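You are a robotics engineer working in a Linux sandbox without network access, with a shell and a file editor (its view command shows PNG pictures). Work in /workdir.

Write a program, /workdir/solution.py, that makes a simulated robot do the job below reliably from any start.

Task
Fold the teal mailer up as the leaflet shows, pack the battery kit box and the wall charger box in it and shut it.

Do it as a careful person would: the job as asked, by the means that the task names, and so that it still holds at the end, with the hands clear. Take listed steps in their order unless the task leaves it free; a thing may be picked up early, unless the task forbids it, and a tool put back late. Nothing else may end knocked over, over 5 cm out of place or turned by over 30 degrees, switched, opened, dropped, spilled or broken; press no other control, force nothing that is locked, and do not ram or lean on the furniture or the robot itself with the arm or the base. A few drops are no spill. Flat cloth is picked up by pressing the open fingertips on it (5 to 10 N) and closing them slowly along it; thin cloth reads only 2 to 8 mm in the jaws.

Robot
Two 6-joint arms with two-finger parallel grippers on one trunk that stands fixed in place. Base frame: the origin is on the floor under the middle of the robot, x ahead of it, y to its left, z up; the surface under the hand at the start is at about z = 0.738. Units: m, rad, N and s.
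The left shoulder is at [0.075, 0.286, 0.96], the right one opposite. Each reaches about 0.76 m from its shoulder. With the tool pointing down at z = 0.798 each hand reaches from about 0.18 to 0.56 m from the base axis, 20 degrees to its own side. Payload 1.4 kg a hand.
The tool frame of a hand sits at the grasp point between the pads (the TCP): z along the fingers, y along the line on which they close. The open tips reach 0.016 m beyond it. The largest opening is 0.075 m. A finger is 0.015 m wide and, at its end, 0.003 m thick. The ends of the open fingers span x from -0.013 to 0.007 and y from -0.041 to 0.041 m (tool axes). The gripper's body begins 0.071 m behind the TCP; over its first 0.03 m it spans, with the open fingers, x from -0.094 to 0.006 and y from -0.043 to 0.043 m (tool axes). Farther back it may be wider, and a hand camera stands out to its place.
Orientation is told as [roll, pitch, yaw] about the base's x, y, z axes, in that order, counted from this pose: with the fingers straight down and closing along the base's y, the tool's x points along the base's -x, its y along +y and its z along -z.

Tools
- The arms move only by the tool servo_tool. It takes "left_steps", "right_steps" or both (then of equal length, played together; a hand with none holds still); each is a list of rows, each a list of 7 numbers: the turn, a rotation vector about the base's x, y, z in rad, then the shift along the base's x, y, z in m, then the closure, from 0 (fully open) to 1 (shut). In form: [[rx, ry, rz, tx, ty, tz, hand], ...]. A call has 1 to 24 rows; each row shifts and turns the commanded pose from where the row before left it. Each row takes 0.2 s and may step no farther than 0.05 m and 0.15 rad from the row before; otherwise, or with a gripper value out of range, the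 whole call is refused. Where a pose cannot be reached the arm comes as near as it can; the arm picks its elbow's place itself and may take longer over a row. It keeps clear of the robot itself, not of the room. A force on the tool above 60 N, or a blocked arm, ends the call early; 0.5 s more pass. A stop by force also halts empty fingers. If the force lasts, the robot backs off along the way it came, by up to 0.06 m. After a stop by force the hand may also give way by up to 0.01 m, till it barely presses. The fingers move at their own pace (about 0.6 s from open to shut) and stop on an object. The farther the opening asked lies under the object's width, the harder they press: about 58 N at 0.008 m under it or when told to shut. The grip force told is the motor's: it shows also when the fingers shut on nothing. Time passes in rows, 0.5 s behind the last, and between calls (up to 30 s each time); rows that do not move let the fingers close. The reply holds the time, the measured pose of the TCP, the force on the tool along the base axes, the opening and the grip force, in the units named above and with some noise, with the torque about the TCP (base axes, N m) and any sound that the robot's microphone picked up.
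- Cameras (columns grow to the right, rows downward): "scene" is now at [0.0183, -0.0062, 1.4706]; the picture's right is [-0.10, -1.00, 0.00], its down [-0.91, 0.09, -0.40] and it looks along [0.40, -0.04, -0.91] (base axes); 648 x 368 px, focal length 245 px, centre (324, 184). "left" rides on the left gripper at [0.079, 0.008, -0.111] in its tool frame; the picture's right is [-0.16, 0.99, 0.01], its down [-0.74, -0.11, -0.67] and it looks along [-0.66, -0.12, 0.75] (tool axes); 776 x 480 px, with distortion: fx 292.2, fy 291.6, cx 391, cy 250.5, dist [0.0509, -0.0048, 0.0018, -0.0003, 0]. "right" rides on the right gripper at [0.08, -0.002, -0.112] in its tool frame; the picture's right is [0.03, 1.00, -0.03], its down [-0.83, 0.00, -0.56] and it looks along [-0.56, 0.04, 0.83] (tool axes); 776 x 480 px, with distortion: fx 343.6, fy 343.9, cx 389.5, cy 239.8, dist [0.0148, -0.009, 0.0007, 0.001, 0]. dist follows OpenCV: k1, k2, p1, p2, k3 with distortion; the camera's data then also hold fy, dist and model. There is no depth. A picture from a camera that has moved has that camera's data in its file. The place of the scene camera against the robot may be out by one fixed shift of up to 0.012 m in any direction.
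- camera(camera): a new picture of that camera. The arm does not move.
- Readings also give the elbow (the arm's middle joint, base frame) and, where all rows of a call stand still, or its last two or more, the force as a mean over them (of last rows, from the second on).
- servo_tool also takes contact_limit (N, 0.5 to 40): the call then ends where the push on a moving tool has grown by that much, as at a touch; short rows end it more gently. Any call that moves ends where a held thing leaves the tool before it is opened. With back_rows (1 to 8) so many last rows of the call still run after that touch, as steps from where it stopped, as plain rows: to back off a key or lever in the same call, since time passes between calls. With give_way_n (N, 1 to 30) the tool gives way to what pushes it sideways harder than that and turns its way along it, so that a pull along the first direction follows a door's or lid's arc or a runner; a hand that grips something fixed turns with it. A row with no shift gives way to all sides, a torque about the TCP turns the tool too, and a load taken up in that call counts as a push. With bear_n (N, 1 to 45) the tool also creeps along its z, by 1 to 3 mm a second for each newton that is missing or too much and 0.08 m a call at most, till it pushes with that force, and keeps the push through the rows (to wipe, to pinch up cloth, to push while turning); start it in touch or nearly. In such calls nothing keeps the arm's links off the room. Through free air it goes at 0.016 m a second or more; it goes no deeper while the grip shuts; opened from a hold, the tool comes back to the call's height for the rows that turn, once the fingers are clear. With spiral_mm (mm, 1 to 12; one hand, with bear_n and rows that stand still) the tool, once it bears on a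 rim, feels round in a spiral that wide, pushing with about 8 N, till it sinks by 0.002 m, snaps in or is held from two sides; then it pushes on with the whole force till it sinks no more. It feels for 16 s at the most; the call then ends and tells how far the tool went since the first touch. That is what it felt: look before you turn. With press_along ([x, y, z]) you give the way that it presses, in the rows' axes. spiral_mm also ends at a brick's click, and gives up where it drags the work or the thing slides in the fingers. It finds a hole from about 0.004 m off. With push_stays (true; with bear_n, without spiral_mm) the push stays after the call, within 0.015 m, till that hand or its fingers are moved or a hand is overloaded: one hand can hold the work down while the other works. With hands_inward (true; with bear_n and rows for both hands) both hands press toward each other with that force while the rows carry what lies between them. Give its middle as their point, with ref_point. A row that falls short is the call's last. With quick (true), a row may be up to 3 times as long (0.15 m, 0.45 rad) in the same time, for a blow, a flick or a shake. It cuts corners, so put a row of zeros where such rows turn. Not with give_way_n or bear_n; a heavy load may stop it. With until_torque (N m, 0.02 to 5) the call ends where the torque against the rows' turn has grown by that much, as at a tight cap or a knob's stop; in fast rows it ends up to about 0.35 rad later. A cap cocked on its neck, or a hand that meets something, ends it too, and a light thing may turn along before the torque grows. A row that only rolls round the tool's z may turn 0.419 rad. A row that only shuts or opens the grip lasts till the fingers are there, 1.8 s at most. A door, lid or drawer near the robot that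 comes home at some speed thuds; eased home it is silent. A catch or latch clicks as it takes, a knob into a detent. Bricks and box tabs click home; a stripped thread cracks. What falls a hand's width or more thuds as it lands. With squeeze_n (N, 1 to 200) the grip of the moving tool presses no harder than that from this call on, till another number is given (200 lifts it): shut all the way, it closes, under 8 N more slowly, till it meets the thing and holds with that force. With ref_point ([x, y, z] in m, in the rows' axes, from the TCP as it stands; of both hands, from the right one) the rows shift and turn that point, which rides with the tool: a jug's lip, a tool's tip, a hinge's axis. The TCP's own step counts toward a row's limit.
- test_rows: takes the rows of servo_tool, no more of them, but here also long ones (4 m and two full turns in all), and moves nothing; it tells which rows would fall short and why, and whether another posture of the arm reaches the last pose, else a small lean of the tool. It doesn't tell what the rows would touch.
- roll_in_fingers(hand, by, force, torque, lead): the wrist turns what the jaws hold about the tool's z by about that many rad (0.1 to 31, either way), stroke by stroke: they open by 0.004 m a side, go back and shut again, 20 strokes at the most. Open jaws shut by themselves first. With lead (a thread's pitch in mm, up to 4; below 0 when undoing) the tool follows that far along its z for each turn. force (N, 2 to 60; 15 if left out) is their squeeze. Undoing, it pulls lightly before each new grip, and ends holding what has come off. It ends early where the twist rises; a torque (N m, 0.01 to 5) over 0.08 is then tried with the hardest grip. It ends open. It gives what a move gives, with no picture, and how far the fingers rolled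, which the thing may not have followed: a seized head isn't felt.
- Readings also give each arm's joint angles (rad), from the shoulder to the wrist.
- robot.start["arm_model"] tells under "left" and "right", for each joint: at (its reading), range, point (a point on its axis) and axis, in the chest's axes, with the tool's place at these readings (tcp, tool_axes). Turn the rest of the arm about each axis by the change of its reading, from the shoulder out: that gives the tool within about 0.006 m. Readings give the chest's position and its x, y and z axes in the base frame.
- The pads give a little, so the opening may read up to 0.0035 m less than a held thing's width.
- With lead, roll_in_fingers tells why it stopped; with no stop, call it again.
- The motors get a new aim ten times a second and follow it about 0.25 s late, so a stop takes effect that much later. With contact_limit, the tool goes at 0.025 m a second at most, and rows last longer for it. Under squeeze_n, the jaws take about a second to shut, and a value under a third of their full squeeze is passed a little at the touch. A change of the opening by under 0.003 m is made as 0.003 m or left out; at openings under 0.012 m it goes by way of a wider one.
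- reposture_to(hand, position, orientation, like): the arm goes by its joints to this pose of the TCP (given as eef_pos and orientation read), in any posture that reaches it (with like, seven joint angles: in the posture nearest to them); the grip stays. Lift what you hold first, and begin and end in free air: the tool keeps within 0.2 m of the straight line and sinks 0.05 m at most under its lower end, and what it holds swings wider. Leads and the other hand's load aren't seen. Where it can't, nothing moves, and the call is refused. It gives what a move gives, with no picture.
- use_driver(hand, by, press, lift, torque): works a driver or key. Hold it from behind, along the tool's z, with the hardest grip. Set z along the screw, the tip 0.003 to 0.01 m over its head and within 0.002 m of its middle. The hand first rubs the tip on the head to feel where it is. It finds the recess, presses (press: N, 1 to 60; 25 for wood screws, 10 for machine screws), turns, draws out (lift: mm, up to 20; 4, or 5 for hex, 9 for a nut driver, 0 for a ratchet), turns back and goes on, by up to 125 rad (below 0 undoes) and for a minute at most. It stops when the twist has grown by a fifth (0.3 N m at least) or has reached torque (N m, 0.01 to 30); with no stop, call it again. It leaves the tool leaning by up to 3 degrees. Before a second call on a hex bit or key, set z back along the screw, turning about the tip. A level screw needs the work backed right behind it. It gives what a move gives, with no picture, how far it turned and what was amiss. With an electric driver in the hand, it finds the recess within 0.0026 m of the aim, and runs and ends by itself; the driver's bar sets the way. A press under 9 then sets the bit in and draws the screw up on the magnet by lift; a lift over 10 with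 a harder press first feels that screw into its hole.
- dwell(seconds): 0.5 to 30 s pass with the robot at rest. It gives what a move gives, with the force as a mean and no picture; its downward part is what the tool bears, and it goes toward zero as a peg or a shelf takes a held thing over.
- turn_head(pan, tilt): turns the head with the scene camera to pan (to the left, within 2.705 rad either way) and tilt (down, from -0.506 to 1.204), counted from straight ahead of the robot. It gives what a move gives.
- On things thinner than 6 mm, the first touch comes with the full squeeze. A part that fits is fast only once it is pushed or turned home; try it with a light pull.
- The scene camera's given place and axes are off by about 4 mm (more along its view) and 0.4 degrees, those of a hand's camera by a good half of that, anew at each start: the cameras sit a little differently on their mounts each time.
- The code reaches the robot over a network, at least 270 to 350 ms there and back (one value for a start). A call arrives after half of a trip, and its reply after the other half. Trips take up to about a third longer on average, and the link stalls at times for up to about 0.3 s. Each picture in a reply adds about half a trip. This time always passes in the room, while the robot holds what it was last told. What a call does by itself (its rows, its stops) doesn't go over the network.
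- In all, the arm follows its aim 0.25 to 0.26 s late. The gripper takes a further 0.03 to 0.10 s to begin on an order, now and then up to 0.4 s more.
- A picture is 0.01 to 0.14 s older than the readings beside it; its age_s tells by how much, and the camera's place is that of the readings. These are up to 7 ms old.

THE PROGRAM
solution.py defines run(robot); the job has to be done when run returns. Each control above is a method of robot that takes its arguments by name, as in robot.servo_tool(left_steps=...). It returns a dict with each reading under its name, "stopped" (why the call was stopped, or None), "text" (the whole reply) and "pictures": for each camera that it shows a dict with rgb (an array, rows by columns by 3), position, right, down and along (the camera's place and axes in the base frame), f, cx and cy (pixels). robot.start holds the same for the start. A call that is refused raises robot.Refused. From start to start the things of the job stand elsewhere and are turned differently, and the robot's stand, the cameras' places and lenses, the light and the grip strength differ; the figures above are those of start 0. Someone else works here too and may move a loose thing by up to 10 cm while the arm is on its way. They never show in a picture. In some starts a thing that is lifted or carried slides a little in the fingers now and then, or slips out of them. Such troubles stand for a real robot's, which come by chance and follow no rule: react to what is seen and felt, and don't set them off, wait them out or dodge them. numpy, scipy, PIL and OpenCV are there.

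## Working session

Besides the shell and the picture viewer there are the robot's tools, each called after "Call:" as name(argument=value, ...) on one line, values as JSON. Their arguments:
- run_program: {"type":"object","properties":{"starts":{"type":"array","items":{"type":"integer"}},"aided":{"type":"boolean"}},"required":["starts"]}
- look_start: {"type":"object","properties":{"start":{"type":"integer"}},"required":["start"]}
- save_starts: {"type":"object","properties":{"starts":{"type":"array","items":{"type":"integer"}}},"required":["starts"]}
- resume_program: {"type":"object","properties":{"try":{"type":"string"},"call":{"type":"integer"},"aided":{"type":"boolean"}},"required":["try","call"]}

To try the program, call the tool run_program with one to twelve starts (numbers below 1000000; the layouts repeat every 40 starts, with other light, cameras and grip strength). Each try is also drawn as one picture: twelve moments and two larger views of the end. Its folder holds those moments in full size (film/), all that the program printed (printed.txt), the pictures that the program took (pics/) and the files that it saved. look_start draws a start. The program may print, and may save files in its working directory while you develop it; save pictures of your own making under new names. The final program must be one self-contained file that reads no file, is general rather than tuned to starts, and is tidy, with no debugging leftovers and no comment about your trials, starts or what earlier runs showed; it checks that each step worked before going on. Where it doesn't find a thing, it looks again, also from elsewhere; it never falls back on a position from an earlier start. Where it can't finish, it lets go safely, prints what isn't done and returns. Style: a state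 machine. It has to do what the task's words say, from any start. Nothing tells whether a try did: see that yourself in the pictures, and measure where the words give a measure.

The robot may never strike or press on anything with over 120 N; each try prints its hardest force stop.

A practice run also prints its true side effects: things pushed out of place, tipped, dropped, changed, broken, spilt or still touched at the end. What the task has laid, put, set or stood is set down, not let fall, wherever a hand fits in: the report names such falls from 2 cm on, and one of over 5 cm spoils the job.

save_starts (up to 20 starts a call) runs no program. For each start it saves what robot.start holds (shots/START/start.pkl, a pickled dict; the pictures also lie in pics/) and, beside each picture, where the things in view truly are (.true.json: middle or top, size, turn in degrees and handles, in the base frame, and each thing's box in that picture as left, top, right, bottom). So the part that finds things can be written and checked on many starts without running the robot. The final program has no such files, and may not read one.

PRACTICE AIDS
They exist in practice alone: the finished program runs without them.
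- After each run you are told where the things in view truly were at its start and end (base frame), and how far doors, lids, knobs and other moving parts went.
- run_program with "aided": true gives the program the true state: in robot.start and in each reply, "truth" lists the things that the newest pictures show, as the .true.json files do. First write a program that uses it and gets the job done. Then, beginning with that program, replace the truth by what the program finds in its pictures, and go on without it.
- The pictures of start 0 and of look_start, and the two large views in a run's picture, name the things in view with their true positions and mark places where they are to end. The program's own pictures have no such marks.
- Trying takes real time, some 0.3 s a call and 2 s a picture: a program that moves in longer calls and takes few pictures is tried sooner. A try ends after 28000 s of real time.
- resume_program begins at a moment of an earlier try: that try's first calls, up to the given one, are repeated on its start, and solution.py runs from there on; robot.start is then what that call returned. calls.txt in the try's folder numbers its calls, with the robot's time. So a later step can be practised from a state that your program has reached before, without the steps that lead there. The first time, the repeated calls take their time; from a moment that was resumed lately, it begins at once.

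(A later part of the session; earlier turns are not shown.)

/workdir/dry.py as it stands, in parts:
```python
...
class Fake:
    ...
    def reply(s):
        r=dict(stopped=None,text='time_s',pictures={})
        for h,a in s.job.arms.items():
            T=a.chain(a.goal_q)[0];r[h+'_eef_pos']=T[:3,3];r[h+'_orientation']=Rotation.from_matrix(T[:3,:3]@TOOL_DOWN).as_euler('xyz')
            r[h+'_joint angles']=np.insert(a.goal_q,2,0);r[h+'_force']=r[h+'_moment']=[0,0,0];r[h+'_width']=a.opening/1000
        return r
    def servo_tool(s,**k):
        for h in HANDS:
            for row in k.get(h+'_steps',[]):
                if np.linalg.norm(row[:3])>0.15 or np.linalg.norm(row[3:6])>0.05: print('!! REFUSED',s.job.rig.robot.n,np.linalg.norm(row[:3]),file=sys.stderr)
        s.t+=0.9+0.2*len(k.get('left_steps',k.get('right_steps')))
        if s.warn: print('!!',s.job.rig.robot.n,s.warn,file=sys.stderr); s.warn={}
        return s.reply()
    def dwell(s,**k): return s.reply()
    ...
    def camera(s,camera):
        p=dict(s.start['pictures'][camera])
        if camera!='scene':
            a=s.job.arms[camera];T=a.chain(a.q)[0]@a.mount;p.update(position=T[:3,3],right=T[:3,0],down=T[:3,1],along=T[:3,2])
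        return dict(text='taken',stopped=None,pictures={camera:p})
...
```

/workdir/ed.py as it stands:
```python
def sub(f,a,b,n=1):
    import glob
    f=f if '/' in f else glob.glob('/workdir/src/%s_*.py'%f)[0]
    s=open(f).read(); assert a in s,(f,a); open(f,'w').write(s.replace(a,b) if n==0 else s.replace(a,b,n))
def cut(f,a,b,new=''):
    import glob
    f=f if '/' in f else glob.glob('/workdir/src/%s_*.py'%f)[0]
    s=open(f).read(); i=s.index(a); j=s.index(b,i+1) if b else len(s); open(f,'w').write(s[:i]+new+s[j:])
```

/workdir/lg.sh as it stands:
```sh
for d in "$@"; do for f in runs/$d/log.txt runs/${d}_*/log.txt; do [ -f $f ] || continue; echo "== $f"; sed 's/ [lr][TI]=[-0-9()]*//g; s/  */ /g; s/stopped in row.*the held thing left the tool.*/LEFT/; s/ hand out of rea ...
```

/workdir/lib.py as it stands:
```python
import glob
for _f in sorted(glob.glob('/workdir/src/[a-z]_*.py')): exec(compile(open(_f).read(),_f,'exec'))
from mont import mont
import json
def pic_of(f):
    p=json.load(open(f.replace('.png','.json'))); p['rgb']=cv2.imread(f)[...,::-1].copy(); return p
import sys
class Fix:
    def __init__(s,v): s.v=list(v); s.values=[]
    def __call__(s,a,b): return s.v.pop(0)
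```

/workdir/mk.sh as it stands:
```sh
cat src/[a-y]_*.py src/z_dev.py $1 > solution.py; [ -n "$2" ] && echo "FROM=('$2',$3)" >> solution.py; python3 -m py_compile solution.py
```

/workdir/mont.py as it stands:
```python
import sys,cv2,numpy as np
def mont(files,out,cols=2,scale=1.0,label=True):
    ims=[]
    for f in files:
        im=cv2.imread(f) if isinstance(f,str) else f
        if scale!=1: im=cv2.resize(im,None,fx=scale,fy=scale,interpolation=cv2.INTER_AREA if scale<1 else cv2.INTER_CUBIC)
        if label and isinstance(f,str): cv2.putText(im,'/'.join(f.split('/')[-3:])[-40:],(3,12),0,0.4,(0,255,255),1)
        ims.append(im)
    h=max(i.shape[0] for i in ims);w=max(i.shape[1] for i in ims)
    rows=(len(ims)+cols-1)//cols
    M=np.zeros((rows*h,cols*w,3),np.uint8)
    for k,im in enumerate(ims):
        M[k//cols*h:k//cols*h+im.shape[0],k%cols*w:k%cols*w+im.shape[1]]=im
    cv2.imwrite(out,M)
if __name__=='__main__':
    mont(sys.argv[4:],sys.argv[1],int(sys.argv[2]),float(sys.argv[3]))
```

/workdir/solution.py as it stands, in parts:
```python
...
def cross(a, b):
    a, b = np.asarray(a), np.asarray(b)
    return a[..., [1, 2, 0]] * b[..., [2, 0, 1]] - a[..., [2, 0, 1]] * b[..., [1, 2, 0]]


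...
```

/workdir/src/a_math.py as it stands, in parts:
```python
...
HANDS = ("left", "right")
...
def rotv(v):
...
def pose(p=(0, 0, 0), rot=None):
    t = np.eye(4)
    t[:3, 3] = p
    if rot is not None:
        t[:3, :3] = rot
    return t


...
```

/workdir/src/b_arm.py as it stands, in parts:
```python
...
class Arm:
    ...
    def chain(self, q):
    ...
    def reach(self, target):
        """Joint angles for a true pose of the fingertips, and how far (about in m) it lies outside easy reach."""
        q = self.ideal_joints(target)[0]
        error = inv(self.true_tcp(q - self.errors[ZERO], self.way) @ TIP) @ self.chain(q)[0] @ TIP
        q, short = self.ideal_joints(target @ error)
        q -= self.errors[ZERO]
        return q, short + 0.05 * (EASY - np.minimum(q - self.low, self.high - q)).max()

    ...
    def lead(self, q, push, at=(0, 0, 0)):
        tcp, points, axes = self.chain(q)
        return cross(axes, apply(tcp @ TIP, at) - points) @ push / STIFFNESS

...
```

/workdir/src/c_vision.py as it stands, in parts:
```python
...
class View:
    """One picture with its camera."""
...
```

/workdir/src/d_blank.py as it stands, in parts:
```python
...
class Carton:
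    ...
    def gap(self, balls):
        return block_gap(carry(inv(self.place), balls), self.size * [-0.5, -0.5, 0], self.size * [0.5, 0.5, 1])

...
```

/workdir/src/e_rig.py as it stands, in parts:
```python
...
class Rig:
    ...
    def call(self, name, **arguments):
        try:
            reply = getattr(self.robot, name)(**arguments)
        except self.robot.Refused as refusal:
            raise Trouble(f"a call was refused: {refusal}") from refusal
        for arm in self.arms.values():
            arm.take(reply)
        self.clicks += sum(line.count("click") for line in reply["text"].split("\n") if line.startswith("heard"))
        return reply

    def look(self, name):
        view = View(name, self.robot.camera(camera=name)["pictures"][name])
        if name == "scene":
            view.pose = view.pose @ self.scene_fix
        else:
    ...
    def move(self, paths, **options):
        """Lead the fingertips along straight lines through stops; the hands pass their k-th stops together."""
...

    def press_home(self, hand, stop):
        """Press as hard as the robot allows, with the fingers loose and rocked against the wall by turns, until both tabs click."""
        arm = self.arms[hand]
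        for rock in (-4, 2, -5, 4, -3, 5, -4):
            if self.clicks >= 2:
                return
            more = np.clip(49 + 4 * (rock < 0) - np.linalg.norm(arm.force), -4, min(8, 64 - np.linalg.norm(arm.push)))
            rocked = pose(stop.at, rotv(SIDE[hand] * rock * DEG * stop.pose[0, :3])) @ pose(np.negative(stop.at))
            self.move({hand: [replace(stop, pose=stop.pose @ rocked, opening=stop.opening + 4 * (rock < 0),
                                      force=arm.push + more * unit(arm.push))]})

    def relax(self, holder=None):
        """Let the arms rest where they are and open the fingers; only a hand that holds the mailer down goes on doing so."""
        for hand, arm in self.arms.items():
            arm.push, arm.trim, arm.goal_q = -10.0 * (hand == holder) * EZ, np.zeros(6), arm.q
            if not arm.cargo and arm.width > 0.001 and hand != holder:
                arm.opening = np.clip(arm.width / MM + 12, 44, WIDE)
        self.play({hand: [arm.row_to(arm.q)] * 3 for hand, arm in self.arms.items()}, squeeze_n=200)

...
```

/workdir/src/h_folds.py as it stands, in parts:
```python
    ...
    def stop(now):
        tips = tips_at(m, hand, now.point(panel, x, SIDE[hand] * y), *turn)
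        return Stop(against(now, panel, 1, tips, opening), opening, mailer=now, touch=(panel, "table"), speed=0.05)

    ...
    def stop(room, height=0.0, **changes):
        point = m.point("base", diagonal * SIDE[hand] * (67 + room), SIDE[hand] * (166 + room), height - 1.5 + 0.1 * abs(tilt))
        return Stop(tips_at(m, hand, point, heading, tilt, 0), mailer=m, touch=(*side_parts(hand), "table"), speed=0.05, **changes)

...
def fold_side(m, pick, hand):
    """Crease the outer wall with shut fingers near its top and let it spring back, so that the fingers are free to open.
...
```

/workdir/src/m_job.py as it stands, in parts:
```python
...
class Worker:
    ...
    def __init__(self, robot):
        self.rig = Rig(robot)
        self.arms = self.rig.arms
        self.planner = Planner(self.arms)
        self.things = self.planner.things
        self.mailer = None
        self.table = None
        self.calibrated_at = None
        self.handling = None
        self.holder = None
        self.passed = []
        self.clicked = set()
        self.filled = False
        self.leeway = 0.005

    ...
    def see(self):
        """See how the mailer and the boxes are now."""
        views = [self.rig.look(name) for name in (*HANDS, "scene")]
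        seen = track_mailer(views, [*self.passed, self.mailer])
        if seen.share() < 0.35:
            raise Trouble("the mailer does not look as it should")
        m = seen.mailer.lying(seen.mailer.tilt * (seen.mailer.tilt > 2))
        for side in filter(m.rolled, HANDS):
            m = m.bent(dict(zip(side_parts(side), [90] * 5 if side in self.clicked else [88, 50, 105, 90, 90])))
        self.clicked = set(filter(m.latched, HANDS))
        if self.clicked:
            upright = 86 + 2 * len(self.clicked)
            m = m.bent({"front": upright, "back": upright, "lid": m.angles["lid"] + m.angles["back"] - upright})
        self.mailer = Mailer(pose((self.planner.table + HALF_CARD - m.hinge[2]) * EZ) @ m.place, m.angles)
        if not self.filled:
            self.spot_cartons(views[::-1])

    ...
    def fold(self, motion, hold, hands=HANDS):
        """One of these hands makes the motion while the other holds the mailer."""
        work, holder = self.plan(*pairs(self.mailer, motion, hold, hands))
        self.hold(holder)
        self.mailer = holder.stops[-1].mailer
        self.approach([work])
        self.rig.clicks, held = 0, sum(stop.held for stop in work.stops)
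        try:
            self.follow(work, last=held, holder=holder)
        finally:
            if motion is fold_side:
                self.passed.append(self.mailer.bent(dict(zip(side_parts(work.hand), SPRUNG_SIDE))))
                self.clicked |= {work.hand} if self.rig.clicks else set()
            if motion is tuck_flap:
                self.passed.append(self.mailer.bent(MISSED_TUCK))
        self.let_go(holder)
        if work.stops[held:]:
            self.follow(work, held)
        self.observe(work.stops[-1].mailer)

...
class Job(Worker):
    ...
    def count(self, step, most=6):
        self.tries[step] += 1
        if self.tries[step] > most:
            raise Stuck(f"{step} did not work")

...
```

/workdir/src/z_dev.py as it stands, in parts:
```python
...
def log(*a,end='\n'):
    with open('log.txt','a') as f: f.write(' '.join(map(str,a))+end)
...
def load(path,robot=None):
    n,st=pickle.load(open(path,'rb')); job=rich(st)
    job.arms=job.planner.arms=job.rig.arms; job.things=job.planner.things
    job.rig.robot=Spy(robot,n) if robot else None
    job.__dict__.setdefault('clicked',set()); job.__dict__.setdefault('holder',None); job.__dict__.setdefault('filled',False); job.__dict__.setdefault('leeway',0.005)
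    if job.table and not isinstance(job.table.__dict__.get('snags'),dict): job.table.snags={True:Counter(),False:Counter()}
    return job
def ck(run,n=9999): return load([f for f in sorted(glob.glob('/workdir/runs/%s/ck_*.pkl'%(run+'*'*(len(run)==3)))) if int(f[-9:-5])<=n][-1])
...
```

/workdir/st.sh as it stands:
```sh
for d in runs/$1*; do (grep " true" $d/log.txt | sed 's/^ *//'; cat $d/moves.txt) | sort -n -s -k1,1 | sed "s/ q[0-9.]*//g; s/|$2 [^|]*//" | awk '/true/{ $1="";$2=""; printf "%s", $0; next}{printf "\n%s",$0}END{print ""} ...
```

Call:
resume_program(try="144_start32", call=218, aided=true)

```text
start 32: the program ran to its end; ended at 572 s after 43 calls; force stops 0; side effects: none; picture: runs/147_start32/film.png
truly, at the start (base frame, m): teal mailer middle [0.435, 0.161, 0.741], turned -100.0 degrees; battery kit box middle [0.587, -0.114, 0.748], turned -18.0 degrees; teal mailer inside top [0.439, 0.161, 0.742], turned -100.0 degrees; wall charger box middle [0.451, -0.16, 0.752], turned 73.0 degrees; lens ring middle [0.375, -0.461, 0.755], turned -102.0 degrees; loudspeaker middle [0.423, -0.475, 0.756], turned -102.0 degrees; lens ring middle [0.385, -0.415, 0.755], turned -102.0 degrees; sim reader middle [0.434, -0.424, 0.756], turned -102.0 degrees; teal mailer front wall middle [0.336, 0.179, 0.741], turned to 0.0 degrees (shut 90.0, open 0.0); charging coil middle [0.485, -0.504, 0.754], turned -102.0 degrees; camera module middle [0.397, -0.358, 0.757], turned -102.0 degrees; parts carrier middle [0.45, -0.405, 0.747], turned -102.0 degrees; vibration motor middle [0.445, -0.371, 0.756], turned -102.0 degrees; phone battery pack middle [0.5, -0.432, 0.757], turned -102.0 degrees; teal mailer left front ear middle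 [0.36, 0.311, 0.741], turned to -0.0 degrees (shut 90.0, open 0.0); camera module middle [0.407, -0.313, 0.757], turned -102.0 degrees
truly, at the end (base frame, m): teal mailer middle [0.421, 0.14, 0.741], turned -88.0 degrees; battery kit box middle [0.284, -0.438, 0.748], turned -91.0 degrees; teal mailer inside top [0.425, 0.14, 0.742], turned -88.0 degrees; wall charger box middle [0.303, -0.316, 0.752], turned -59.0 degrees; teal mailer left lid wing middle [0.539, 0.267, 0.863], turned to 0.5 degrees (shut 90.0, open 0.0); teal mailer right lid wing middle [0.547, 0.021, 0.864], turned to 3.7 degrees (shut 90.0, open 0.0); teal mailer tuck flap middle [0.583, 0.146, 0.949], turned to 0.0 degrees (shut 90.0, open 0.0); teal mailer left back ear middle [0.47, 0.249, 0.784], turned to 86.0 degrees (shut 90.0, open 0.0); teal mailer lid middle [0.544, 0.144, 0.862], turned to 0.8 degrees (shut 90.0, open 0.0); teal mailer right front ear middle [0.353, 0.002, 0.774], turned to -5.8 degrees (shut 90.0, open 0.0); teal mailer left front ear middle [0.343, 0.272, 0.774], turned to -5.8 degrees (shut 90.0, open 0.0); teal mailer right back ear middle [0.51, 0.008, 0.769], turned to -8.3 degrees (shut 90.0, open 0.0); teal mailer left outer wall middle [0.415, 0.283, 0.741], turned to 0.0 degrees (shut 90.0, open 0.0); teal mailer left wall top middle [0.414, 0.321, 0.741], turned to -0.4 degrees (shut 90.0, open 0.0); teal mailer right outer wall middle [0.426, -0.003, 0.741], turned to 0.0 degrees (shut 90.0, open 0.0); teal mailer right wall top middle [0.427, -0.041, 0.741], turned to -0.2 degrees (shut 90.0, open 0.0)
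truly, parts that move: teal mailer front wall turns from 90 (shut) to 0 (open) degrees: 0 at the start, 0 to 84.6 on the way, 84.6 at the end; teal mailer left front ear turns from 90 (shut) to 0 (open) degrees: -0 at the start, -5.9 to -0 on the way, -5.8 at the end; teal mailer left lid wing turns from 90 (shut) to 0 (open) degrees: 0.5 at the start, 0.5 to 0.5 on the way, 0.5 at the end; teal mailer right lid wing turns from 90 (shut) to 0 (open) degrees: 3.8 at the start, 3.7 to 3.8 on the way, 3.7 at the end; teal mailer tuck flap turns from 90 (shut) to 0 (open) degrees: 0 at the start, 0 to 0 on the way, 0 at the end; teal mailer lid turns from 90 (shut) to 0 (open) degrees: 1.4 at the start, 0.8 to 1.4 on the way, 0.8 at the end; teal mailer left back ear turns from 90 (shut) to 0 (open) degrees: -8.3 at the start, -8.3 to 153.4 on the way, 86 at the end; teal mailer right front ear turns from 90 (shut) to 0 (open) degrees: -5.9 at the start, -5.9 to -5.8 on the way, -5.8 at the end
```

```bash
cd /workdir && sh st.sh 147 r; sh lg.sh 147 | tail -2; sh lg.sh 144_start54
```

```text
225 |l 91,148,18 e-1.9,-1.8,0.8 F4,3,-2 p0,0,0 w0.0   @487,142,741/2
227 |l 86,147,18 e0.9,-0.4,-0.0 F4,2,-2 p0,0,0 w0.0   @487,142,741/2
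229 |l 64,152,21 e-2.4,-1.3,1.1 F5,3,-1 p-0,-0,0 w0.0   @487,142,741/2 lBE=14
231 |l 41,147,22 e-7.7,-1.3,-0.0 F2,3,-1 p-1,-0,0 w0.0   @487,142,741/2 lBE=36
233 |l 25,134,26 e-9.5,-6.0,0.7 F1,2,-2 p-1,-1,0 w0.0   @487,142,741/2 lBE=59
235 |l 21,122,37 e-5.9,-4.9,2.3 F2,2,-2 p-0,-1,0 w0.0   @487,142,741/2 lBE=76
237 |l 22,106,49 e-3.5,-5.9,1.8 F3,1,-2 p-0,-1,0 w0.0   @487,142,741/2 B=76 lBE=90
239 |l 34,93,57 e3.4,-2.4,4.8 F-2,1,2 p0,-1,-0 w0.0   @487,142,741/2 B=68 lBE=107
241 |l 40,80,55 e2.1,-3.1,2.4 F-4,3,2 p0,-1,-0 w0.0   @487,142,741/2 B=68 lBE=127
243 |l 50,70,49 e-3.1,0.8,-1.4 F-1,1,3 p1,-0,-0 w0.0   @487,142,741/2 B=66 lBE=144
245 |l 56,66,47 e-3.2,1.8,-1.4 F-0,-1,3 p1,-0,-0 w0.0   @487,142,741/2 B=65 lBE=151
247 |l 60,63,51 e0.7,-1.0,2.2 F-0,1,2 p1,-1,-1 w0.0   @487,142,741/2 B=64 lBE=153
249 |l 31,85,50 e2.4,2.3,2.6 F2,-0,-3 p0,0,0 w0.0   @487,142,741/2 B=65 lBE=119
251 |l 23,101,47 e-1.1,3.2,-0.2 F3,-0,-1 p0,0,0 w0.0 
252 |l 25,124,39 e-0.8,4.1,-1.4 F0,-0,2 p0,0,0 w0.0 
253 |l 27,128,43 e1.0,1.0,2.4 F-1,-2,2 p0,0,0 w0.0 
254 |l 5,133,67 e3.7,0.6,4.2 F2,-1,-1 p0,0,0 w0.0 
 250 true @487,142,741/2 B=65 lBE=119 > 0.88 B=65 lBE=88
END clear 261 real 90 cpu 5
== runs/144_start54/log.txt

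 box b 337,-139 115 
 box w 603,-103 -117 
93 PLAN drag l[30,5] r[6,-17] > 0.93 @344,96/-19.8
112 PLAN drag l[30,5] r[30,5] > 0.94 @372,86/-33.3
165 PLAN lift_front l[33,108,9] r[106,50,93,-2,1] > 0.92 tilt8.8 B=8
185 PLAN raise_front l[57,73,22,-14,-16] r[105,78,96,-2,13] > 0.93 @382,77/-33.6 F=41 B=24
205 PLAN drag l[46,22,68] > 0.94 @404,24/-21.0
220 PLAN raise_back r[209,134,12,5,60,182,119,13,0,73] l[3,-1,59,25,-27] > 0.94 B=43
232 PLAN drag r[45,15,62] > 0.91 @429,157/-1.2 B=36
248 PLAN drag r[45,15,62] > 0.92 @407,145/3.8
262 PLAN crease_back r[185,123,7,16,72,20,13,69,134,82,4,-2,28] l[0,200,85,35] > 0.92 B=80 lid=5
280 PLAN drag r[45,15,62] > 0.93 @430,157/0.7 B=75
294 PLAN crease_back l[186,125,-9,32,64,14,29,75,134,82,12,-12,25]M3@6 r[0,200,87,36] > 0.92 B=85 lBE=-4(-10)
313 PLAN crease_front r[-35,90,20,-23,-20] l[0,200,85,35] > 0.83 F=87 lFE=-7 rFE=-9
337 PLAN crease_back_ear l[-4,8,59,-15,17,62,-15,47,17,52,27,-42,15] r[0,200,85,35] > 0.84 lBE=-3
352 PLAN crease_back_ear l[-4,8,59,-15,17,62,-15,47,17,52,27,-42,15] r[0,200,85,35] > 0.87 B=67 lBE=83
367 PLAN twist_front_ear l[0,15] r[0,200,85,35] > 0.86 lFE=82
385 PLAN crease_back_ear r[-2,8,59,-15,17,62,-15,47,17,52,27,-42,15] l[0,200,85,35] > 0.86 rBE=83
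401 PLAN twist_front_ear r[3,24] l[0,200,85,35] > 0.86 rFE=84
419 PLAN lift_side l[0,11] r[-12,35,45,26,12] > 0.85
436 PLAN lift_side r[0,11] l[-12,35,45,26,12] > 0.85
454 PLAN stand_back r[194,128,7,11,67] l[-14,27,19,30,5] B4@6 18s > 0.81 B=87
466 PLAN fold_side l[9,15,33,57] r[-14,35,41,28,9]
 [489] heard: click, click > 0.82 F=89 lFE=82(90) lBE=82(90) lO=87
498 PLAN lean_lid r[240,60,90,30,-35] l[-30,42,25] > 0.77 lid=-2
511 PLAN fold_side r[9,17,34,48]O3@1 l[-13,33,41,26,3] B3@23
 [533] stopped in row 5 (right hand): the arm was blocked
!! sides: stopped in row 5 (right hand): the arm was blocked
 [534] heard: click, click > 0.82 rFE=83(90) rBE=82(90) rO=90 > 0.70 rFE=83(90) rBE=82(90)
548 PLAN fold_side r[12,18,34,57] l[-2,24,29,30,5] B4@12
 [559] stopped in row 6 (right hand): the arm was blocked (hand on something outside)
!! sides: stopped in row 6 (right hand): the arm was blocked (hand on something outside) > 0.82 > 0.70
574 PLAN fold_side r[12,18,34,55] l[-15,34,34,26,3] B4@12
 [590] stopped in row 5 (right hand): the arm was blocked
!! sides: stopped in row 5 (right hand): the arm was blocked > 0.80 @430,164/2.8 > 0.70
605 PLAN fold_side r[12,18,34,55] l[-15,34,34,26,3] B5@12
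 [619] stopped in row 5 (right hand): the arm was blocked (hand on something outside)
!! sides: stopped in row 5 (right hand): the arm was blocked (hand on something outside) > 0.81 > 0.71
634 PLAN fold_side r[12,18,34,55] l[-15,34,34,26,3] B5@12
 [648] stopped in row 4 (right hand): the arm was blocked (hand on something outside)
!! sides: stopped in row 4 (right hand): the arm was blocked (hand on something outside) > 0.81 > 0.71
663 PLAN fold_side r[12,18,34,55] l[-15,34,34,26,3] B5@12
 [677] stopped in row 5 (right hand): the arm was blocked (hand on something outside)
!! sides: stopped in row 5 (right hand): the arm was blocked (hand on something outside) > 0.82 > 0.71
END clear 692 real 2040 cpu 191
```

```bash
cd /workdir && mv_(){ awk -v a=$2 -v b=$3 '$1>=a && $1<=b' runs/$1/moves.txt | sed "s/ q[0-9.]*//g; s/|$4 [^|]*//" | grep '|'; echo; }; mv_ 144_start54 476 492 r; mv_ 144_start54 521 535 l; mv_ 144_start54 554 560 l;  mv_ 144_start38 451 472 r; sed -n '/def lead/,/def learn_lag/p' src/b_arm.py
```

```text
481 |l 2,102,67 e-6.4,4.9,-7.3 F-0,6,-1 p-0,-1,-2 w69.3 
483 |l 10,104,11 e0.9,-0.9,-0.6 F-3,1,6 p0,-0,-3 w8.8 
484 |l 8,104,6 e-0.3,-3.4,-0.5 F-6,2,41 p6,-0,-40 w13.2 
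485 |l 9,101,5 e0.8,-1.8,-0.1 F-9,-3,50 p7,0,-48 w16.0 
486 |l 8,104,5 e-0.7,-5.9,-1.4 F-11,3,46 p7,0,-46 w13.8 
487 |l 9,101,6 e0.7,-0.9,0.2 F-4,-4,47 p8,0,-51 w16.3 
488 |l 8,104,5 e-0.6,-8.1,-2.1 F-13,4,53 p8,0,-53 w14.7 
489 |l 10,101,4 e1.2,-2.8,-2.0 F-6,-4,42 p8,0,-52 w16.5 
491 |l 12,103,98 e3.0,-1.8,2.5 F0,0,-2 p0,0,0 w43.7 

526 |r 1,-101,63 e-7.4,-3.9,-11.8 F-3,-5,3 p-0,1,-2 w69.5
528 |r 8,-105,12 e-0.7,0.2,0.4 F-4,-7,5 p0,0,-3 w8.5
529 |r 8,-109,6 e-1.2,-1.7,0.3 F-4,0,45 p6,0,-40 w13.5
530 |r 7,-104,7 e-1.3,-1.3,1.5 F-7,3,46 p7,0,-48 w16.5
531 |r 9,-110,8 e0.6,-0.2,1.6 F-14,-8,51 p7,0,-50 w15.8
532 |r 9,-103,9 e0.2,-1.8,2.8 F-6,6,47 p7,0,-49 w16.5
533 |r 15,-105,22 e6.1,6.8,15.7 F-15,-10,53 p8,0,-51 w14.3
535 |r -46,-100,102 e-4.2,-0.1,-11.2 F-0,-0,-2 p0,0,0 w44.2

554 |r 3,-99,45 e-0.3,-0.3,-0.9 F-3,-3,1 p0,0,0 w37.0
556 |r 9,-105,9 e-2.8,-0.2,-2.8 F-4,-4,4 p0,0,-3 w8.5
557 |r 16,-108,4 e4.4,-0.9,-1.8 F-10,-9,44 p6,-0,-40 w10.0
558 |r 15,-103,5 e3.8,-0.6,-0.7 F1,11,42 p7,-0,-47 w16.0
559 |r 22,-104,18 e10.8,5.6,12.0 F-12,-5,52 p8,-0,-52 w13.5

452 |l 9,264,2 e-0.7,-0.1,0.7 F-2,-2,1 p0,0,0 w0.0 
453 |l 9,236,1 e-0.2,-2.4,-0.5 F3,3,-2 p0,0,0 w0.0 
457 |l -1,105,66 e-9.9,7.8,-8.6 F0,5,-1 p-0,-1,-2 w70.2 
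459 |l 11,106,21 e1.4,0.8,8.6 F-6,2,10 p0,0,-3 w8.3 
460 |l 13,106,5 e3.5,-1.4,-0.6 F-5,-2,37 p6,0,-40 w12.2 
461 |l 14,102,5 e4.4,-1.2,-0.1 F-3,-7,37 p7,0,-48 w16.2 
462 |l 14,102,5 e5.2,-7.4,-1.3 F-14,4,48 p8,0,-56 w15.1 
463 |l 15,101,5 e5.3,-0.9,-0.6 F-5,-5,48 p9,0,-59 w16.2 
464 |l 14,101,4 e4.5,-11.1,-2.2 F-15,6,53 p9,0,-59 w15.5 
465 |l 15,101,5 e5.4,-2.9,-0.6 F-3,-6,45 p9,0,-57 w16.6 
466 |l 15,101,5 e5.4,-12.7,-1.8 F-14,8,52 p9,0,-61 w15.5 
467 |l 15,101,6 e5.7,-1.8,-0.3 F-2,-7,45 p9,0,-59 w15.8 
469 |l 8,102,97 e-1.1,-2.9,1.9 F0,-1,-1 p0,0,0 w44.3 

    def lead(self, q, push, at=(0, 0, 0)):
        tcp, points, axes = self.chain(q)
        return cross(axes, apply(tcp @ TIP, at) - points) @ push / STIFFNESS

    def compliance(self):
        return np.array([self.jacobian(self.goal_q)[1][:3] @ self.lead(self.goal_q, axis) for axis in np.eye(3)]).T

    def row_to(self, q):
        """The aim and opening for a servo row; the aim leads the joints by their lag, so that they come to rest at q."""
        self.way = np.clip(self.way + (q - self.goal_q) / 0.003, -1, 1)
        self.goal_q = q
        lead = (self.lag_terms(q) * self.lag).sum(1) + self.trim + self.lead(q, self.push, self.push_at)
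        self.aim_q = np.clip(q + lead, self.low + 0.01, self.high - 0.01)
        return self.chain(self.aim_q)[0], self.opening

    def learn_lag(self):
```

```bash
cd /workdir && cat > latch.py <<'E'
import sys,glob,re
for run in sys.argv[1:]:
  for d in sorted(glob.glob('runs/%s*'%run)):
    clicks={int(m[1]):m[2].count('click') for m in re.finditer(r'\[(\d+)\] heard: (.*)',open(d+'/log.txt').read())}
    seqs=[];prev=-9;lastline={}
    for l in open(d+'/moves.txt'):
        n=int(l.split()[0])
        for part in l.split('|')[1:]:
            h,pos,e,F,p,w=part.split()[:6]
            pz=-int(p.split(',')[2])
            if pz>=36:
                if n-prev>2: seqs.append([h,n,'w'+lastline.get(h,'')]); 
                prev=n; x,y,z=map(int,pos.split(','))
                seqs[-1].append('%s/%d,%d%s'%(F.split(',')[2],abs(y),z,'*'*clicks.get(n,0)))
            lastline[h]=w[1:]
    for s in seqs: print(d[5:].replace('_start','.'),*s)
E
python3 latch.py 141 144
```

```text
141.17 l 583 w9.2 38/98,2 38/93,2**
141.17 r 636 w8.5 42/100,6**
141.21 l 399 w8.3 38/111,6**
141.21 r 423 w8.3 41/112,7**
141.24 l 453 w8.5 37/106,3**
141.24 r 510 w8.4 44/111,7 45/106,7 52/113,8 48/107,8 52/113,7 46/107,7 52/114,7**
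141.27 l 429 w9.0 37/102,5**
141.27 r 466 w9.0 37/108,0**
141.29 l 508 w8.7 45/104,10 46/100,11 52/102,11 45/100,11 52/105,10 42/102,10**
141.29 r 555 w8.7 39/108,4
141.31 l 427 w8.3 41/108,7 41/103,7 53/109,7 43/104,6**
141.31 r 454 w9.0 43/109,5**
141.8 l 437 w8.6 31/103,11 29/100,11 41/103,10 37/99,10 47/103,8**
141.8 r 479 w8.6 42/106,6 44/101,6 52/107,6 46/101,5**
144.32 l 359 w8.3 41/105,3 38/102,2**
144.32 r 388 w8.3 36/110,1**
144.33 l 359 w8.6 36/107,3 36/102,3**
144.33 r 386 w8.3 39/110,6**
144.34 l 578 w8.4 37/106,3 44/102,2 48/105,2 46/102,2 55/105,1 46/103,2 54/105,1 46/102,2
144.34 l 652 w8.1 31/105,0**
144.36 l 405 w8.3 41/109,11 39/104,10**
144.36 r 433 w8.7 42/106,7**
144.38 l 460 w8.3 37/106,5 37/102,5 48/102,5 48/101,5 53/101,4 45/101,5 52/101,5 45/101,6
144.38 l 490 w8.6 33/102,6 33/97,6 46/99,5 47/95,6 51/101,5 46/97,7 51/102,5 47/96,7
144.38 l 530 w8.6 36/95,17 5/91,19**
144.38 r 614 w8.6 44/107,9 43/102,10 53/109,10 47/102,10 51/109,10 44/103,8**
144.54 l 484 w8.8 41/104,6 50/101,5 46/104,5 47/101,6 53/104,5 42/101,4**
144.54 r 529 w8.5 45/109,6 46/104,7 51/110,8 47/103,9 53/105,22
144.54 r 557 w8.5 44/108,4 42/103,5 52/104,18
144.54 r 586 w8.5 43/109,3 43/104,4 51/109,5 47/103,5 51/104,19
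144.54 r 617 w8.5 42/110,4 42/105,6 52/103,21
144.54 r 646 w8.5 42/109,5 42/103,6 51/104,20
144.54 r 675 w8.5 41/110,5 42/103,6 52/104,18
144.57 l 555 w9.0 43/105,3**
144.57 r 596 w8.7 6/93,18**
144.67 l 398 w8.5 36/105,1**
144.67 r 437 w8.5 38/109,1**
```

```bash
cd /workdir && cat > exp/peek_sol.py <<'E'
import numpy as np
from scipy.spatial.transform import Rotation
def run(robot):
    T={}
    r=robot.dwell(seconds=1)
    for h in ('left','right'):
        R=Rotation.from_euler('xyz',r[h+'_orientation']).as_matrix()@np.diag([-1,1,-1.])
        F,M=R.T@r[h+'_force'],R.T@r[h+'_moment']
        print(h,np.round(np.degrees(r[h+'_orientation']),1),'tool F',F.round(1),'M',M.round(2),'M about palm',(M-np.cross([.006,0,-.071],F)).round(2))
    for c in ('scene','left','right'):
        r=robot.camera(camera=c)
        for t in r.get('truth') or []:
            if 'now' in t: T[t['name'][12:]]=round(t['now'],1)
    print({k:v for k,v in T.items() if abs(v)>3})
E
cp exp/peek_sol.py solution.py
```

```text
(no output)
```

Call:
resume_program(try="144_start38", call=463, aided=true)

```text
start 38: the program ran to its end; ended at 1131 s after 4 calls; force stops 0; side effects: post box is still touched; post box left side is still touched; post box left roll is still touched; picture: runs/148_start38/film.png
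truly, at the start (base frame, m): teal mailer middle [0.353, 0.156, 0.743], turned -83.0 degrees; battery kit box middle [0.324, -0.204, 0.751], turned -27.0 degrees; teal mailer inside top [0.357, 0.156, 0.744], turned -83.0 degrees; wall charger box middle [0.548, -0.177, 0.754], turned 137.0 degrees; teal mailer front wall middle [0.253, 0.143, 0.743], turned to 0.0 degrees (shut 90.0, open 0.0); teal mailer left front ear middle [0.236, 0.277, 0.743], turned to -0.0 degrees (shut 90.0, open 0.0); camera module middle [0.488, -0.402, 0.759], turned -81.0 degrees; teal mailer left outer wall middle [0.334, 0.298, 0.743], turned to 0.0 degrees (shut 90.0, open 0.0); teal mailer right front ear middle [0.271, 0.009, 0.743], turned to -0.0 degrees (shut 90.0, open 0.0); lens ring middle [0.498, -0.462, 0.756], turned -81.0 degrees; teal mailer back wall middle [0.453, 0.169, 0.743], turned to -0.0 degrees (shut 90.0, open 0.0); camera module middle [0.48, -0.355, 0.759], turned -81.0 degrees; teal mailer right outer wall middle [0.371, 0.014, 0.743], turned to 0.0 degrees (shut 90.0, open 0.0); lens ring middle [0.506, -0.51, 0.756], turned -81.0 degrees; teal mailer left wall top middle [0.329, 0.335, 0.743], turned to 0.0 degrees (shut 90.0, open 0.0); teal mailer right wall top middle [0.376, -0.024, 0.743], turned to 0.0 degrees (shut 90.0, open 0.0)
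truly, at the end (base frame, m): teal mailer middle [0.428, 0.074, 0.743], turned -91.0 degrees; teal mailer inside top [0.432, 0.074, 0.744], turned -91.0 degrees; wall charger box middle [0.378, -0.476, 0.754], turned 90.0 degrees; teal mailer left outer wall middle [0.43, 0.183, 0.777], turned to 89.5 degrees (shut 90.0, open 0.0); teal mailer left inner wall middle [0.43, 0.173, 0.78], turned to 102.4 degrees (shut 90.0, open 0.0); teal mailer left wall top middle [0.43, 0.18, 0.813], turned to 71.9 degrees (shut 90.0, open 0.0); teal mailer left front ear middle [0.389, 0.18, 0.779], turned to 89.5 degrees (shut 90.0, open 0.0); teal mailer right front ear middle [0.386, -0.033, 0.779], turned to 84.3 degrees (shut 90.0, open 0.0); teal mailer front wall middle [0.358, 0.075, 0.777], turned to 83.5 degrees (shut 90.0, open 0.0); teal mailer right back ear middle [0.467, -0.035, 0.779], turned to 82.4 degrees (shut 90.0, open 0.0); teal mailer right outer wall middle [0.426, -0.069, 0.743], turned to 0.3 degrees (shut 90.0, open 0.0); teal mailer back wall middle [0.499, 0.073, 0.777], turned to 83.5 degrees (shut 90.0, open 0.0); teal mailer right wall top middle [0.426, -0.107, 0.743], turned to 2.0 degrees (shut 90.0, open 0.0); teal mailer lid middle [0.501, 0.073, 0.876], turned to 7.5 degrees (shut 90.0, open 0.0); teal mailer right lid wing middle [0.501, -0.05, 0.877], turned to -2.6 degrees (shut 90.0, open 0.0); teal mailer right inner wall middle [0.425, -0.143, 0.753], turned to 13.9 degrees (shut 90.0, open 0.0)
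truly, parts that move: teal mailer front wall turns from 90 (shut) to 0 (open) degrees: 0 at the start, 0 to 146.7 on the way, 83.5 at the end; teal mailer left front ear turns from 90 (shut) to 0 (open) degrees: -0 at the start, -22 to 157.7 on the way, 89.5 at the end; teal mailer left outer wall turns from 90 (shut) to 0 (open) degrees: 0 at the start, -5.2 to 93.2 on the way, 89.5 at the end; teal mailer right front ear turns from 90 (shut) to 0 (open) degrees: -0 at the start, -22 to 157.6 on the way, 84.3 at the end; teal mailer back wall turns from 90 (shut) to 0 (open) degrees: -0 at the start, -0 to 147.1 on the way, 83.5 at the end; teal mailer right outer wall turns from 90 (shut) to 0 (open) degrees: 0 at the start, -1.1 to 4.4 on the way, 0.3 at the end; teal mailer left wall top turns from 90 (shut) to 0 (open) degrees: 0 at the start, -0.4 to 72 on the way, 71.9 at the end; teal mailer right wall top turns from 90 (shut) to 0 (open) degrees: 0 at the start, -0.4 to 3.9 on the way, 2 at the end
left [ -0.9 -36.5   3.6] tool F [-23.8  -5.3 -41.2] M [-0.87  1.75  0.09] M about palm [-0.49 -0.19  0.13]
right [  8.4 -25.6  33.9] tool F [-10.4   1.2 -21. ] M [ 0.02 -0.1  -0.04] M about palm [-0.06 -0.96 -0.04]
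{'left outer wall': 89.5, 'left inner wall': 102.4, 'left back ear': 89.5, 'left wall top': 71.9, 'left front ear': 89.5, 'right front ear': 84.3, 'front wall': 83.5, 'right back ear': 82.4, 'back wall': 83.5, 'left lid wing': -79.5, 'lid': 7.5, 'right inner wall': 13.9}
```

```bash
cd /workdir && cat runs/148*/printed.txt; python3 mont.py tmp/m.png 2 1 $(ls runs/148*/pics/*.png | tail -2)
```

```text
left [ -0.9 -36.5   3.6] tool F [-23.8  -5.3 -41.2] M [-0.87  1.75  0.09] M about palm [-0.49 -0.19  0.13]
right [  8.4 -25.6  33.9] tool F [-10.4   1.2 -21. ] M [ 0.02 -0.1  -0.04] M about palm [-0.06 -0.96 -0.04]
{'left outer wall': 89.5, 'left inner wall': 102.4, 'left back ear': 89.5, 'left wall top': 71.9, 'left front ear': 89.5, 'right front ear': 84.3, 'front wall': 83.5, 'right back ear': 82.4, 'back wall': 83.5, 'left lid wing': -79.5, 'lid': 7.5, 'right inner wall': 13.9}
```

View /workdir/tmp/m.png

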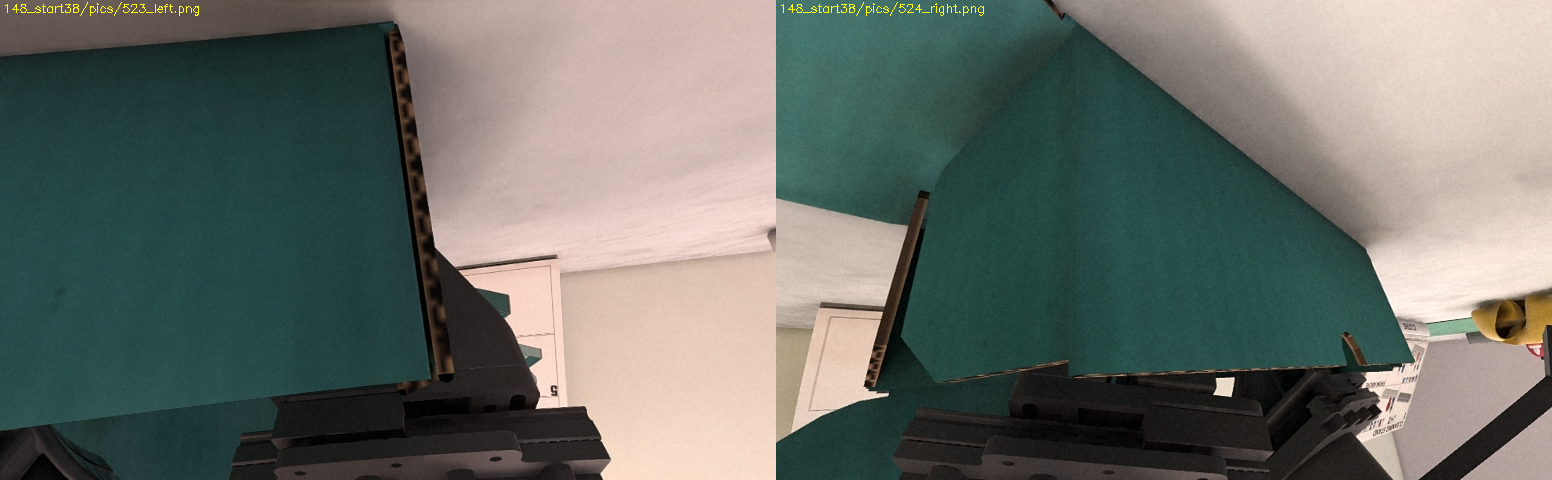

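```bash
cd /workdir && cat > exp/sq_sol.py <<'E'
import numpy as np
def run(robot):
    H='left'
    def tell(tag,r):
        T={t['name'][12:]:t['now'] for t in robot.camera(camera=H)['truth'] if 'now' in t}
        o,t,i=(T.get(H+n,0) for n in (' outer wall',' wall top',' inner wall')); d=np.radians
        print(tag,'F',np.round(r[H+'_force']),'w%.1f g%.0f'%(r[H+'_width']*1000,r[H+'_finger_force']),np.round(np.array(r[H+'_eef_pos'])*1000,1),'roll%.1f'%np.degrees(r[H+'_orientation'][0]),'O%.1f T%.0f off%.1f up%.1f'%(o,t,67*np.sin(d(180-t-i))-6*(1-np.sin(d(t))),6*np.cos(d(t))+67*(1-np.cos(d(180-t-i)))),r['stopped'],[l for l in r['text'].split('\n') if 'heard' in l])
    go=lambda w,n=3,**k: robot.servo_tool(**{H+'_steps':[[0]*6+[1-w/75]]*n},**k)
    tell('shut',go(0))
    for s in (30,15,8,4,2): tell(s,go(0,squeeze_n=s))
    tell(12.5,go(12.5,squeeze_n=200))
    tell(16,go(16))
E
cp exp/sq_sol.py solution.py
```

```text
(no output)
```

Call:
resume_program(try="144_start38", call=463, aided=true)

```text
start 38: the program ran to its end; ended at 1143 s after 16 calls; force stops 0; side effects: post box is still touched; post box left side is still touched; post box left roll is still touched; picture: runs/149_start38/film.png
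truly, at the start (base frame, m): teal mailer middle [0.353, 0.156, 0.743], turned -83.0 degrees; battery kit box middle [0.324, -0.204, 0.751], turned -27.0 degrees; teal mailer inside top [0.357, 0.156, 0.744], turned -83.0 degrees; wall charger box middle [0.548, -0.177, 0.754], turned 137.0 degrees; teal mailer front wall middle [0.253, 0.143, 0.743], turned to 0.0 degrees (shut 90.0, open 0.0); teal mailer left front ear middle [0.236, 0.277, 0.743], turned to -0.0 degrees (shut 90.0, open 0.0); camera module middle [0.488, -0.402, 0.759], turned -81.0 degrees; teal mailer left outer wall middle [0.334, 0.298, 0.743], turned to 0.0 degrees (shut 90.0, open 0.0); teal mailer right front ear middle [0.271, 0.009, 0.743], turned to -0.0 degrees (shut 90.0, open 0.0); lens ring middle [0.498, -0.462, 0.756], turned -81.0 degrees; teal mailer back wall middle [0.453, 0.169, 0.743], turned to -0.0 degrees (shut 90.0, open 0.0); camera module middle [0.48, -0.355, 0.759], turned -81.0 degrees; teal mailer right outer wall middle [0.371, 0.014, 0.743], turned to 0.0 degrees (shut 90.0, open 0.0); lens ring middle [0.506, -0.51, 0.756], turned -81.0 degrees; teal mailer left wall top middle [0.329, 0.335, 0.743], turned to 0.0 degrees (shut 90.0, open 0.0); teal mailer right wall top middle [0.376, -0.024, 0.743], turned to 0.0 degrees (shut 90.0, open 0.0)
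truly, at the end (base frame, m): teal mailer middle [0.428, 0.074, 0.743], turned -91.0 degrees; teal mailer inside top [0.432, 0.074, 0.744], turned -91.0 degrees; wall charger box middle [0.378, -0.476, 0.754], turned 90.0 degrees; teal mailer left inner wall middle [0.43, 0.176, 0.778], turned to 89.6 degrees (shut 90.0, open 0.0); teal mailer left outer wall middle [0.43, 0.183, 0.777], turned to 89.5 degrees (shut 90.0, open 0.0); teal mailer left front ear middle [0.391, 0.18, 0.779], turned to 89.5 degrees (shut 90.0, open 0.0); teal mailer left wall top middle [0.43, 0.18, 0.812], turned to 89.8 degrees (shut 90.0, open 0.0); teal mailer right front ear middle [0.387, -0.033, 0.779], turned to 84.3 degrees (shut 90.0, open 0.0); teal mailer front wall middle [0.359, 0.075, 0.777], turned to 85.0 degrees (shut 90.0, open 0.0); teal mailer right back ear middle [0.466, -0.035, 0.779], turned to 82.4 degrees (shut 90.0, open 0.0); teal mailer back wall middle [0.498, 0.073, 0.777], turned to 84.9 degrees (shut 90.0, open 0.0); teal mailer right outer wall middle [0.426, -0.069, 0.743], turned to 0.3 degrees (shut 90.0, open 0.0); teal mailer right wall top middle [0.425, -0.107, 0.743], turned to 2.0 degrees (shut 90.0, open 0.0); teal mailer lid middle [0.498, 0.073, 0.876], turned to 7.5 degrees (shut 90.0, open 0.0); teal mailer right lid wing middle [0.497, -0.05, 0.878], turned to -2.6 degrees (shut 90.0, open 0.0); teal mailer right inner wall middle [0.425, -0.142, 0.753], turned to 13.9 degrees (shut 90.0, open 0.0)
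truly, parts that move: teal mailer front wall turns from 90 (shut) to 0 (open) degrees: 0 at the start, 0 to 85 on the way, 85 at the end; teal mailer left front ear turns from 90 (shut) to 0 (open) degrees: -0 at the start, -0 to 89.6 on the way, 89.5 at the end; teal mailer left outer wall turns from 90 (shut) to 0 (open) degrees: 0 at the start, 0 to 89.9 on the way, 89.5 at the end; teal mailer right front ear turns from 90 (shut) to 0 (open) degrees: -0 at the start, -0 to 84.3 on the way, 84.3 at the end; teal mailer back wall turns from 90 (shut) to 0 (open) degrees: -0 at the start, -0 to 84.9 on the way, 84.9 at the end; teal mailer right outer wall turns from 90 (shut) to 0 (open) degrees: 0 at the start, 0 to 0.3 on the way, 0.3 at the end; teal mailer left wall top turns from 90 (shut) to 0 (open) degrees: 0 at the start, 0 to 89.8 on the way, 89.8 at the end; teal mailer right wall top turns from 90 (shut) to 0 (open) degrees: 0 at the start, 0 to 2 on the way, 2 at the end
shut F [-6. -4. 47.] w8.6 g56 [425.4 178.2 759.2] roll-0.8 O89.9 T71 off-0.5 up2.0 None []
30 F [-5. -6. 46.] w9.0 g29 [425.4 178.3 759.2] roll-0.7 O89.9 T71 off-0.4 up2.0 None []
15 F [-5. -5. 43.] w9.0 g18 [425.4 178.3 759.2] roll-0.7 O89.9 T71 off-0.4 up1.9 None []
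8 F [-5. -4. 43.] w9.4 g7 [425.5 178.3 759.2] roll-0.7 O89.9 T72 off-0.4 up1.9 None []
4 F [-3. -5. 43.] w9.4 g7 [425.5 178.3 759.2] roll-0.7 O89.9 T72 off-0.4 up1.8 None []
2 F [-4. -4. 43.] w9.4 g6 [425.5 178.3 759.1] roll-0.7 O89.8 T73 off-0.4 up1.8 None []
12.5 F [-4. -4. 42.] w11.9 g0 [425.3 177.5 757.8] roll-1.7 O89.6 T87 off-0.4 up0.3 None ['heard: click, click']
16 F [-1. -6. 42.] w15.5 g0 [425.6 175.9 757.4] roll-2.2 O89.5 T90 off0.7 up0.0 None []
```

```bash
cd /workdir && cat runs/149*/printed.txt
```

```text
shut F [-6. -4. 47.] w8.6 g56 [425.4 178.2 759.2] roll-0.8 O89.9 T71 off-0.5 up2.0 None []
30 F [-5. -6. 46.] w9.0 g29 [425.4 178.3 759.2] roll-0.7 O89.9 T71 off-0.4 up2.0 None []
15 F [-5. -5. 43.] w9.0 g18 [425.4 178.3 759.2] roll-0.7 O89.9 T71 off-0.4 up1.9 None []
8 F [-5. -4. 43.] w9.4 g7 [425.5 178.3 759.2] roll-0.7 O89.9 T72 off-0.4 up1.9 None []
4 F [-3. -5. 43.] w9.4 g7 [425.5 178.3 759.2] roll-0.7 O89.9 T72 off-0.4 up1.8 None []
2 F [-4. -4. 43.] w9.4 g6 [425.5 178.3 759.1] roll-0.7 O89.8 T73 off-0.4 up1.8 None []
12.5 F [-4. -4. 42.] w11.9 g0 [425.3 177.5 757.8] roll-1.7 O89.6 T87 off-0.4 up0.3 None ['heard: click, click']
16 F [-1. -6. 42.] w15.5 g0 [425.6 175.9 757.4] roll-2.2 O89.5 T90 off0.7 up0.0 None []
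```

```bash
cd /workdir && cat > tmp/a.py <<'E'
from lib import *
for r,n,h,v,F in (('144_start54',511,'right',[9,17,34,48],51),('144_start54',466,'left',[9,15,33,57],53),('144_start38',447,'left',[9,14,34,57],61),('144_start38',602,'right',[10,22,34,52],52)):
    job=ck(r,n); st=[s for s in fold_side(job.mailer,Fix(v),h) if s.then=='press_home'][0]; arm=job.arms[h]; q=arm.reach(st.pose)[0]
    l=arm.lead(q,st.force*F/40,st.at); a,b=gap(arm.chain(q)[0],arm.chain(q+l)[0]); np.set_printoptions(precision=2)
    print(h,F,l,'shift %.3f turn %.3f'%(np.linalg.norm(a),np.linalg.norm(b)))
E
python3 - < tmp/a.py; grep -h "blocked" runs/1[234]*/log.txt | cut -c1-120 | sort | uniq | head -20
```

```text
right 51 [-0.03  0.29  0.14  0.04 -0.    0.02] shift 0.214 turn 0.473
left 53 [-0.    0.19  0.09  0.14 -0.05  0.03] shift 0.142 turn 0.416
left 61 [-0.01  0.23  0.11  0.16 -0.03  0.02] shift 0.174 turn 0.506
right 52 [-0.03  0.25  0.12  0.03 -0.03  0.03] shift 0.167 turn 0.389
   [533] stopped in row 5 (right hand): the arm was blocked; the commanded pose is now the measured one
   [559] stopped in row 6 (right hand): the arm was blocked (hand on something outside); the commanded pose is now the 
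   [590] stopped in row 5 (right hand): the arm was blocked; the commanded pose is now the measured one
   [619] stopped in row 5 (right hand): the arm was blocked (hand on something outside); the commanded pose is now the 
   [648] stopped in row 4 (right hand): the arm was blocked (hand on something outside); the commanded pose is now the 
   [677] stopped in row 5 (right hand): the arm was blocked (hand on something outside); the commanded pose is now the 
In state sides: stopped in row 4 (right hand): the arm was blocked (hand on something outside); the commanded pose is no
In state sides: stopped in row 5 (right hand): the arm was blocked (hand on something outside); the commanded pose is no
In state sides: stopped in row 5 (right hand): the arm was blocked; the commanded pose is now the measured one
In state sides: stopped in row 6 (right hand): the arm was blocked (hand on something outside); the commanded pose is no
```

```bash
cd /workdir && python3 - <<'E'
from ed import *
cut('e','    def press_home','    def relax','''    def press_home(self, hand, stop):
        """Until both tabs click: squeeze the wall's foot into place under the palm's load, loosen the fingers and press harder."""
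        arm, across = self.arms[hand], stop.pose[:3, 1]
        most = min(1.6, 0.275 / np.abs(arm.lead(arm.goal_q, stop.force, stop.at)).max())
        for force in (48, 52, 54, 55):
            if self.clicks >= 2:
                return
            gain = np.linalg.norm(arm.push) / np.linalg.norm(stop.force) * np.clip(force / np.linalg.norm(arm.force), 0.9, 1.25)
            self.move({hand: [replace(stop, pose=arm.goal, opening=0, pause=1)]})
            shift, turn = gap(stop.pose, arm.tip)
            square = pose(stop.pose[:3, 3] + across * (shift @ across), rotv(turn - across * (turn @ across)) @ stop.pose[:3, :3])
            loose = replace(stop, pose=square, opening=15, pause=1)
            self.move({hand: [replace(loose, opening=0), loose, replace(loose, force=min(gain, most) * stop.force)]})

''')
sub('e','''        self.clicks += sum(line.count("click") for line in reply["text"].split("\\n") if line.startswith("heard"))
        return reply

    def look(self, name):
        view = View(name, self.robot.camera(camera=name)["pictures"][name])
''','''        return self.listen(reply)

    def listen(self, reply):
        self.clicks += sum(line.count("click") for line in reply["text"].split("\\n") if line.startswith("heard"))
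        return reply

    def look(self, name):
        view = View(name, self.listen(self.robot.camera(camera=name))["pictures"][name])
''')
sub('m','''        self.clicked = set()
''','''        self.latching = set()
        self.clicked = set()
''')
sub('m','''        for side in filter(m.rolled, HANDS):
''','''        self.clicked |= self.latching if self.rig.clicks else set()
        for side in filter(m.rolled, HANDS):
''')
sub('m','''        self.rig.clicks, held = 0, sum(stop.held for stop in work.stops)
''','''        self.rig.clicks, self.latching = 0, {work.hand} if motion is fold_side else set()
        held = sum(stop.held for stop in work.stops)
''')
sub('m','''                self.clicked |= {work.hand} if self.rig.clicks else set()
''','')
sub('z',"job.__dict__.setdefault('clicked',set());","job.__dict__.setdefault('clicked',set()); job.__dict__.setdefault('latching',set());")
E
echo "MOST=1; UNTIL=lambda job: job.rig.robot.n>FROM[1]+5" > exp/one.py; sh mk.sh exp/one.py 144_start38 447
```

```text
(no output)
```

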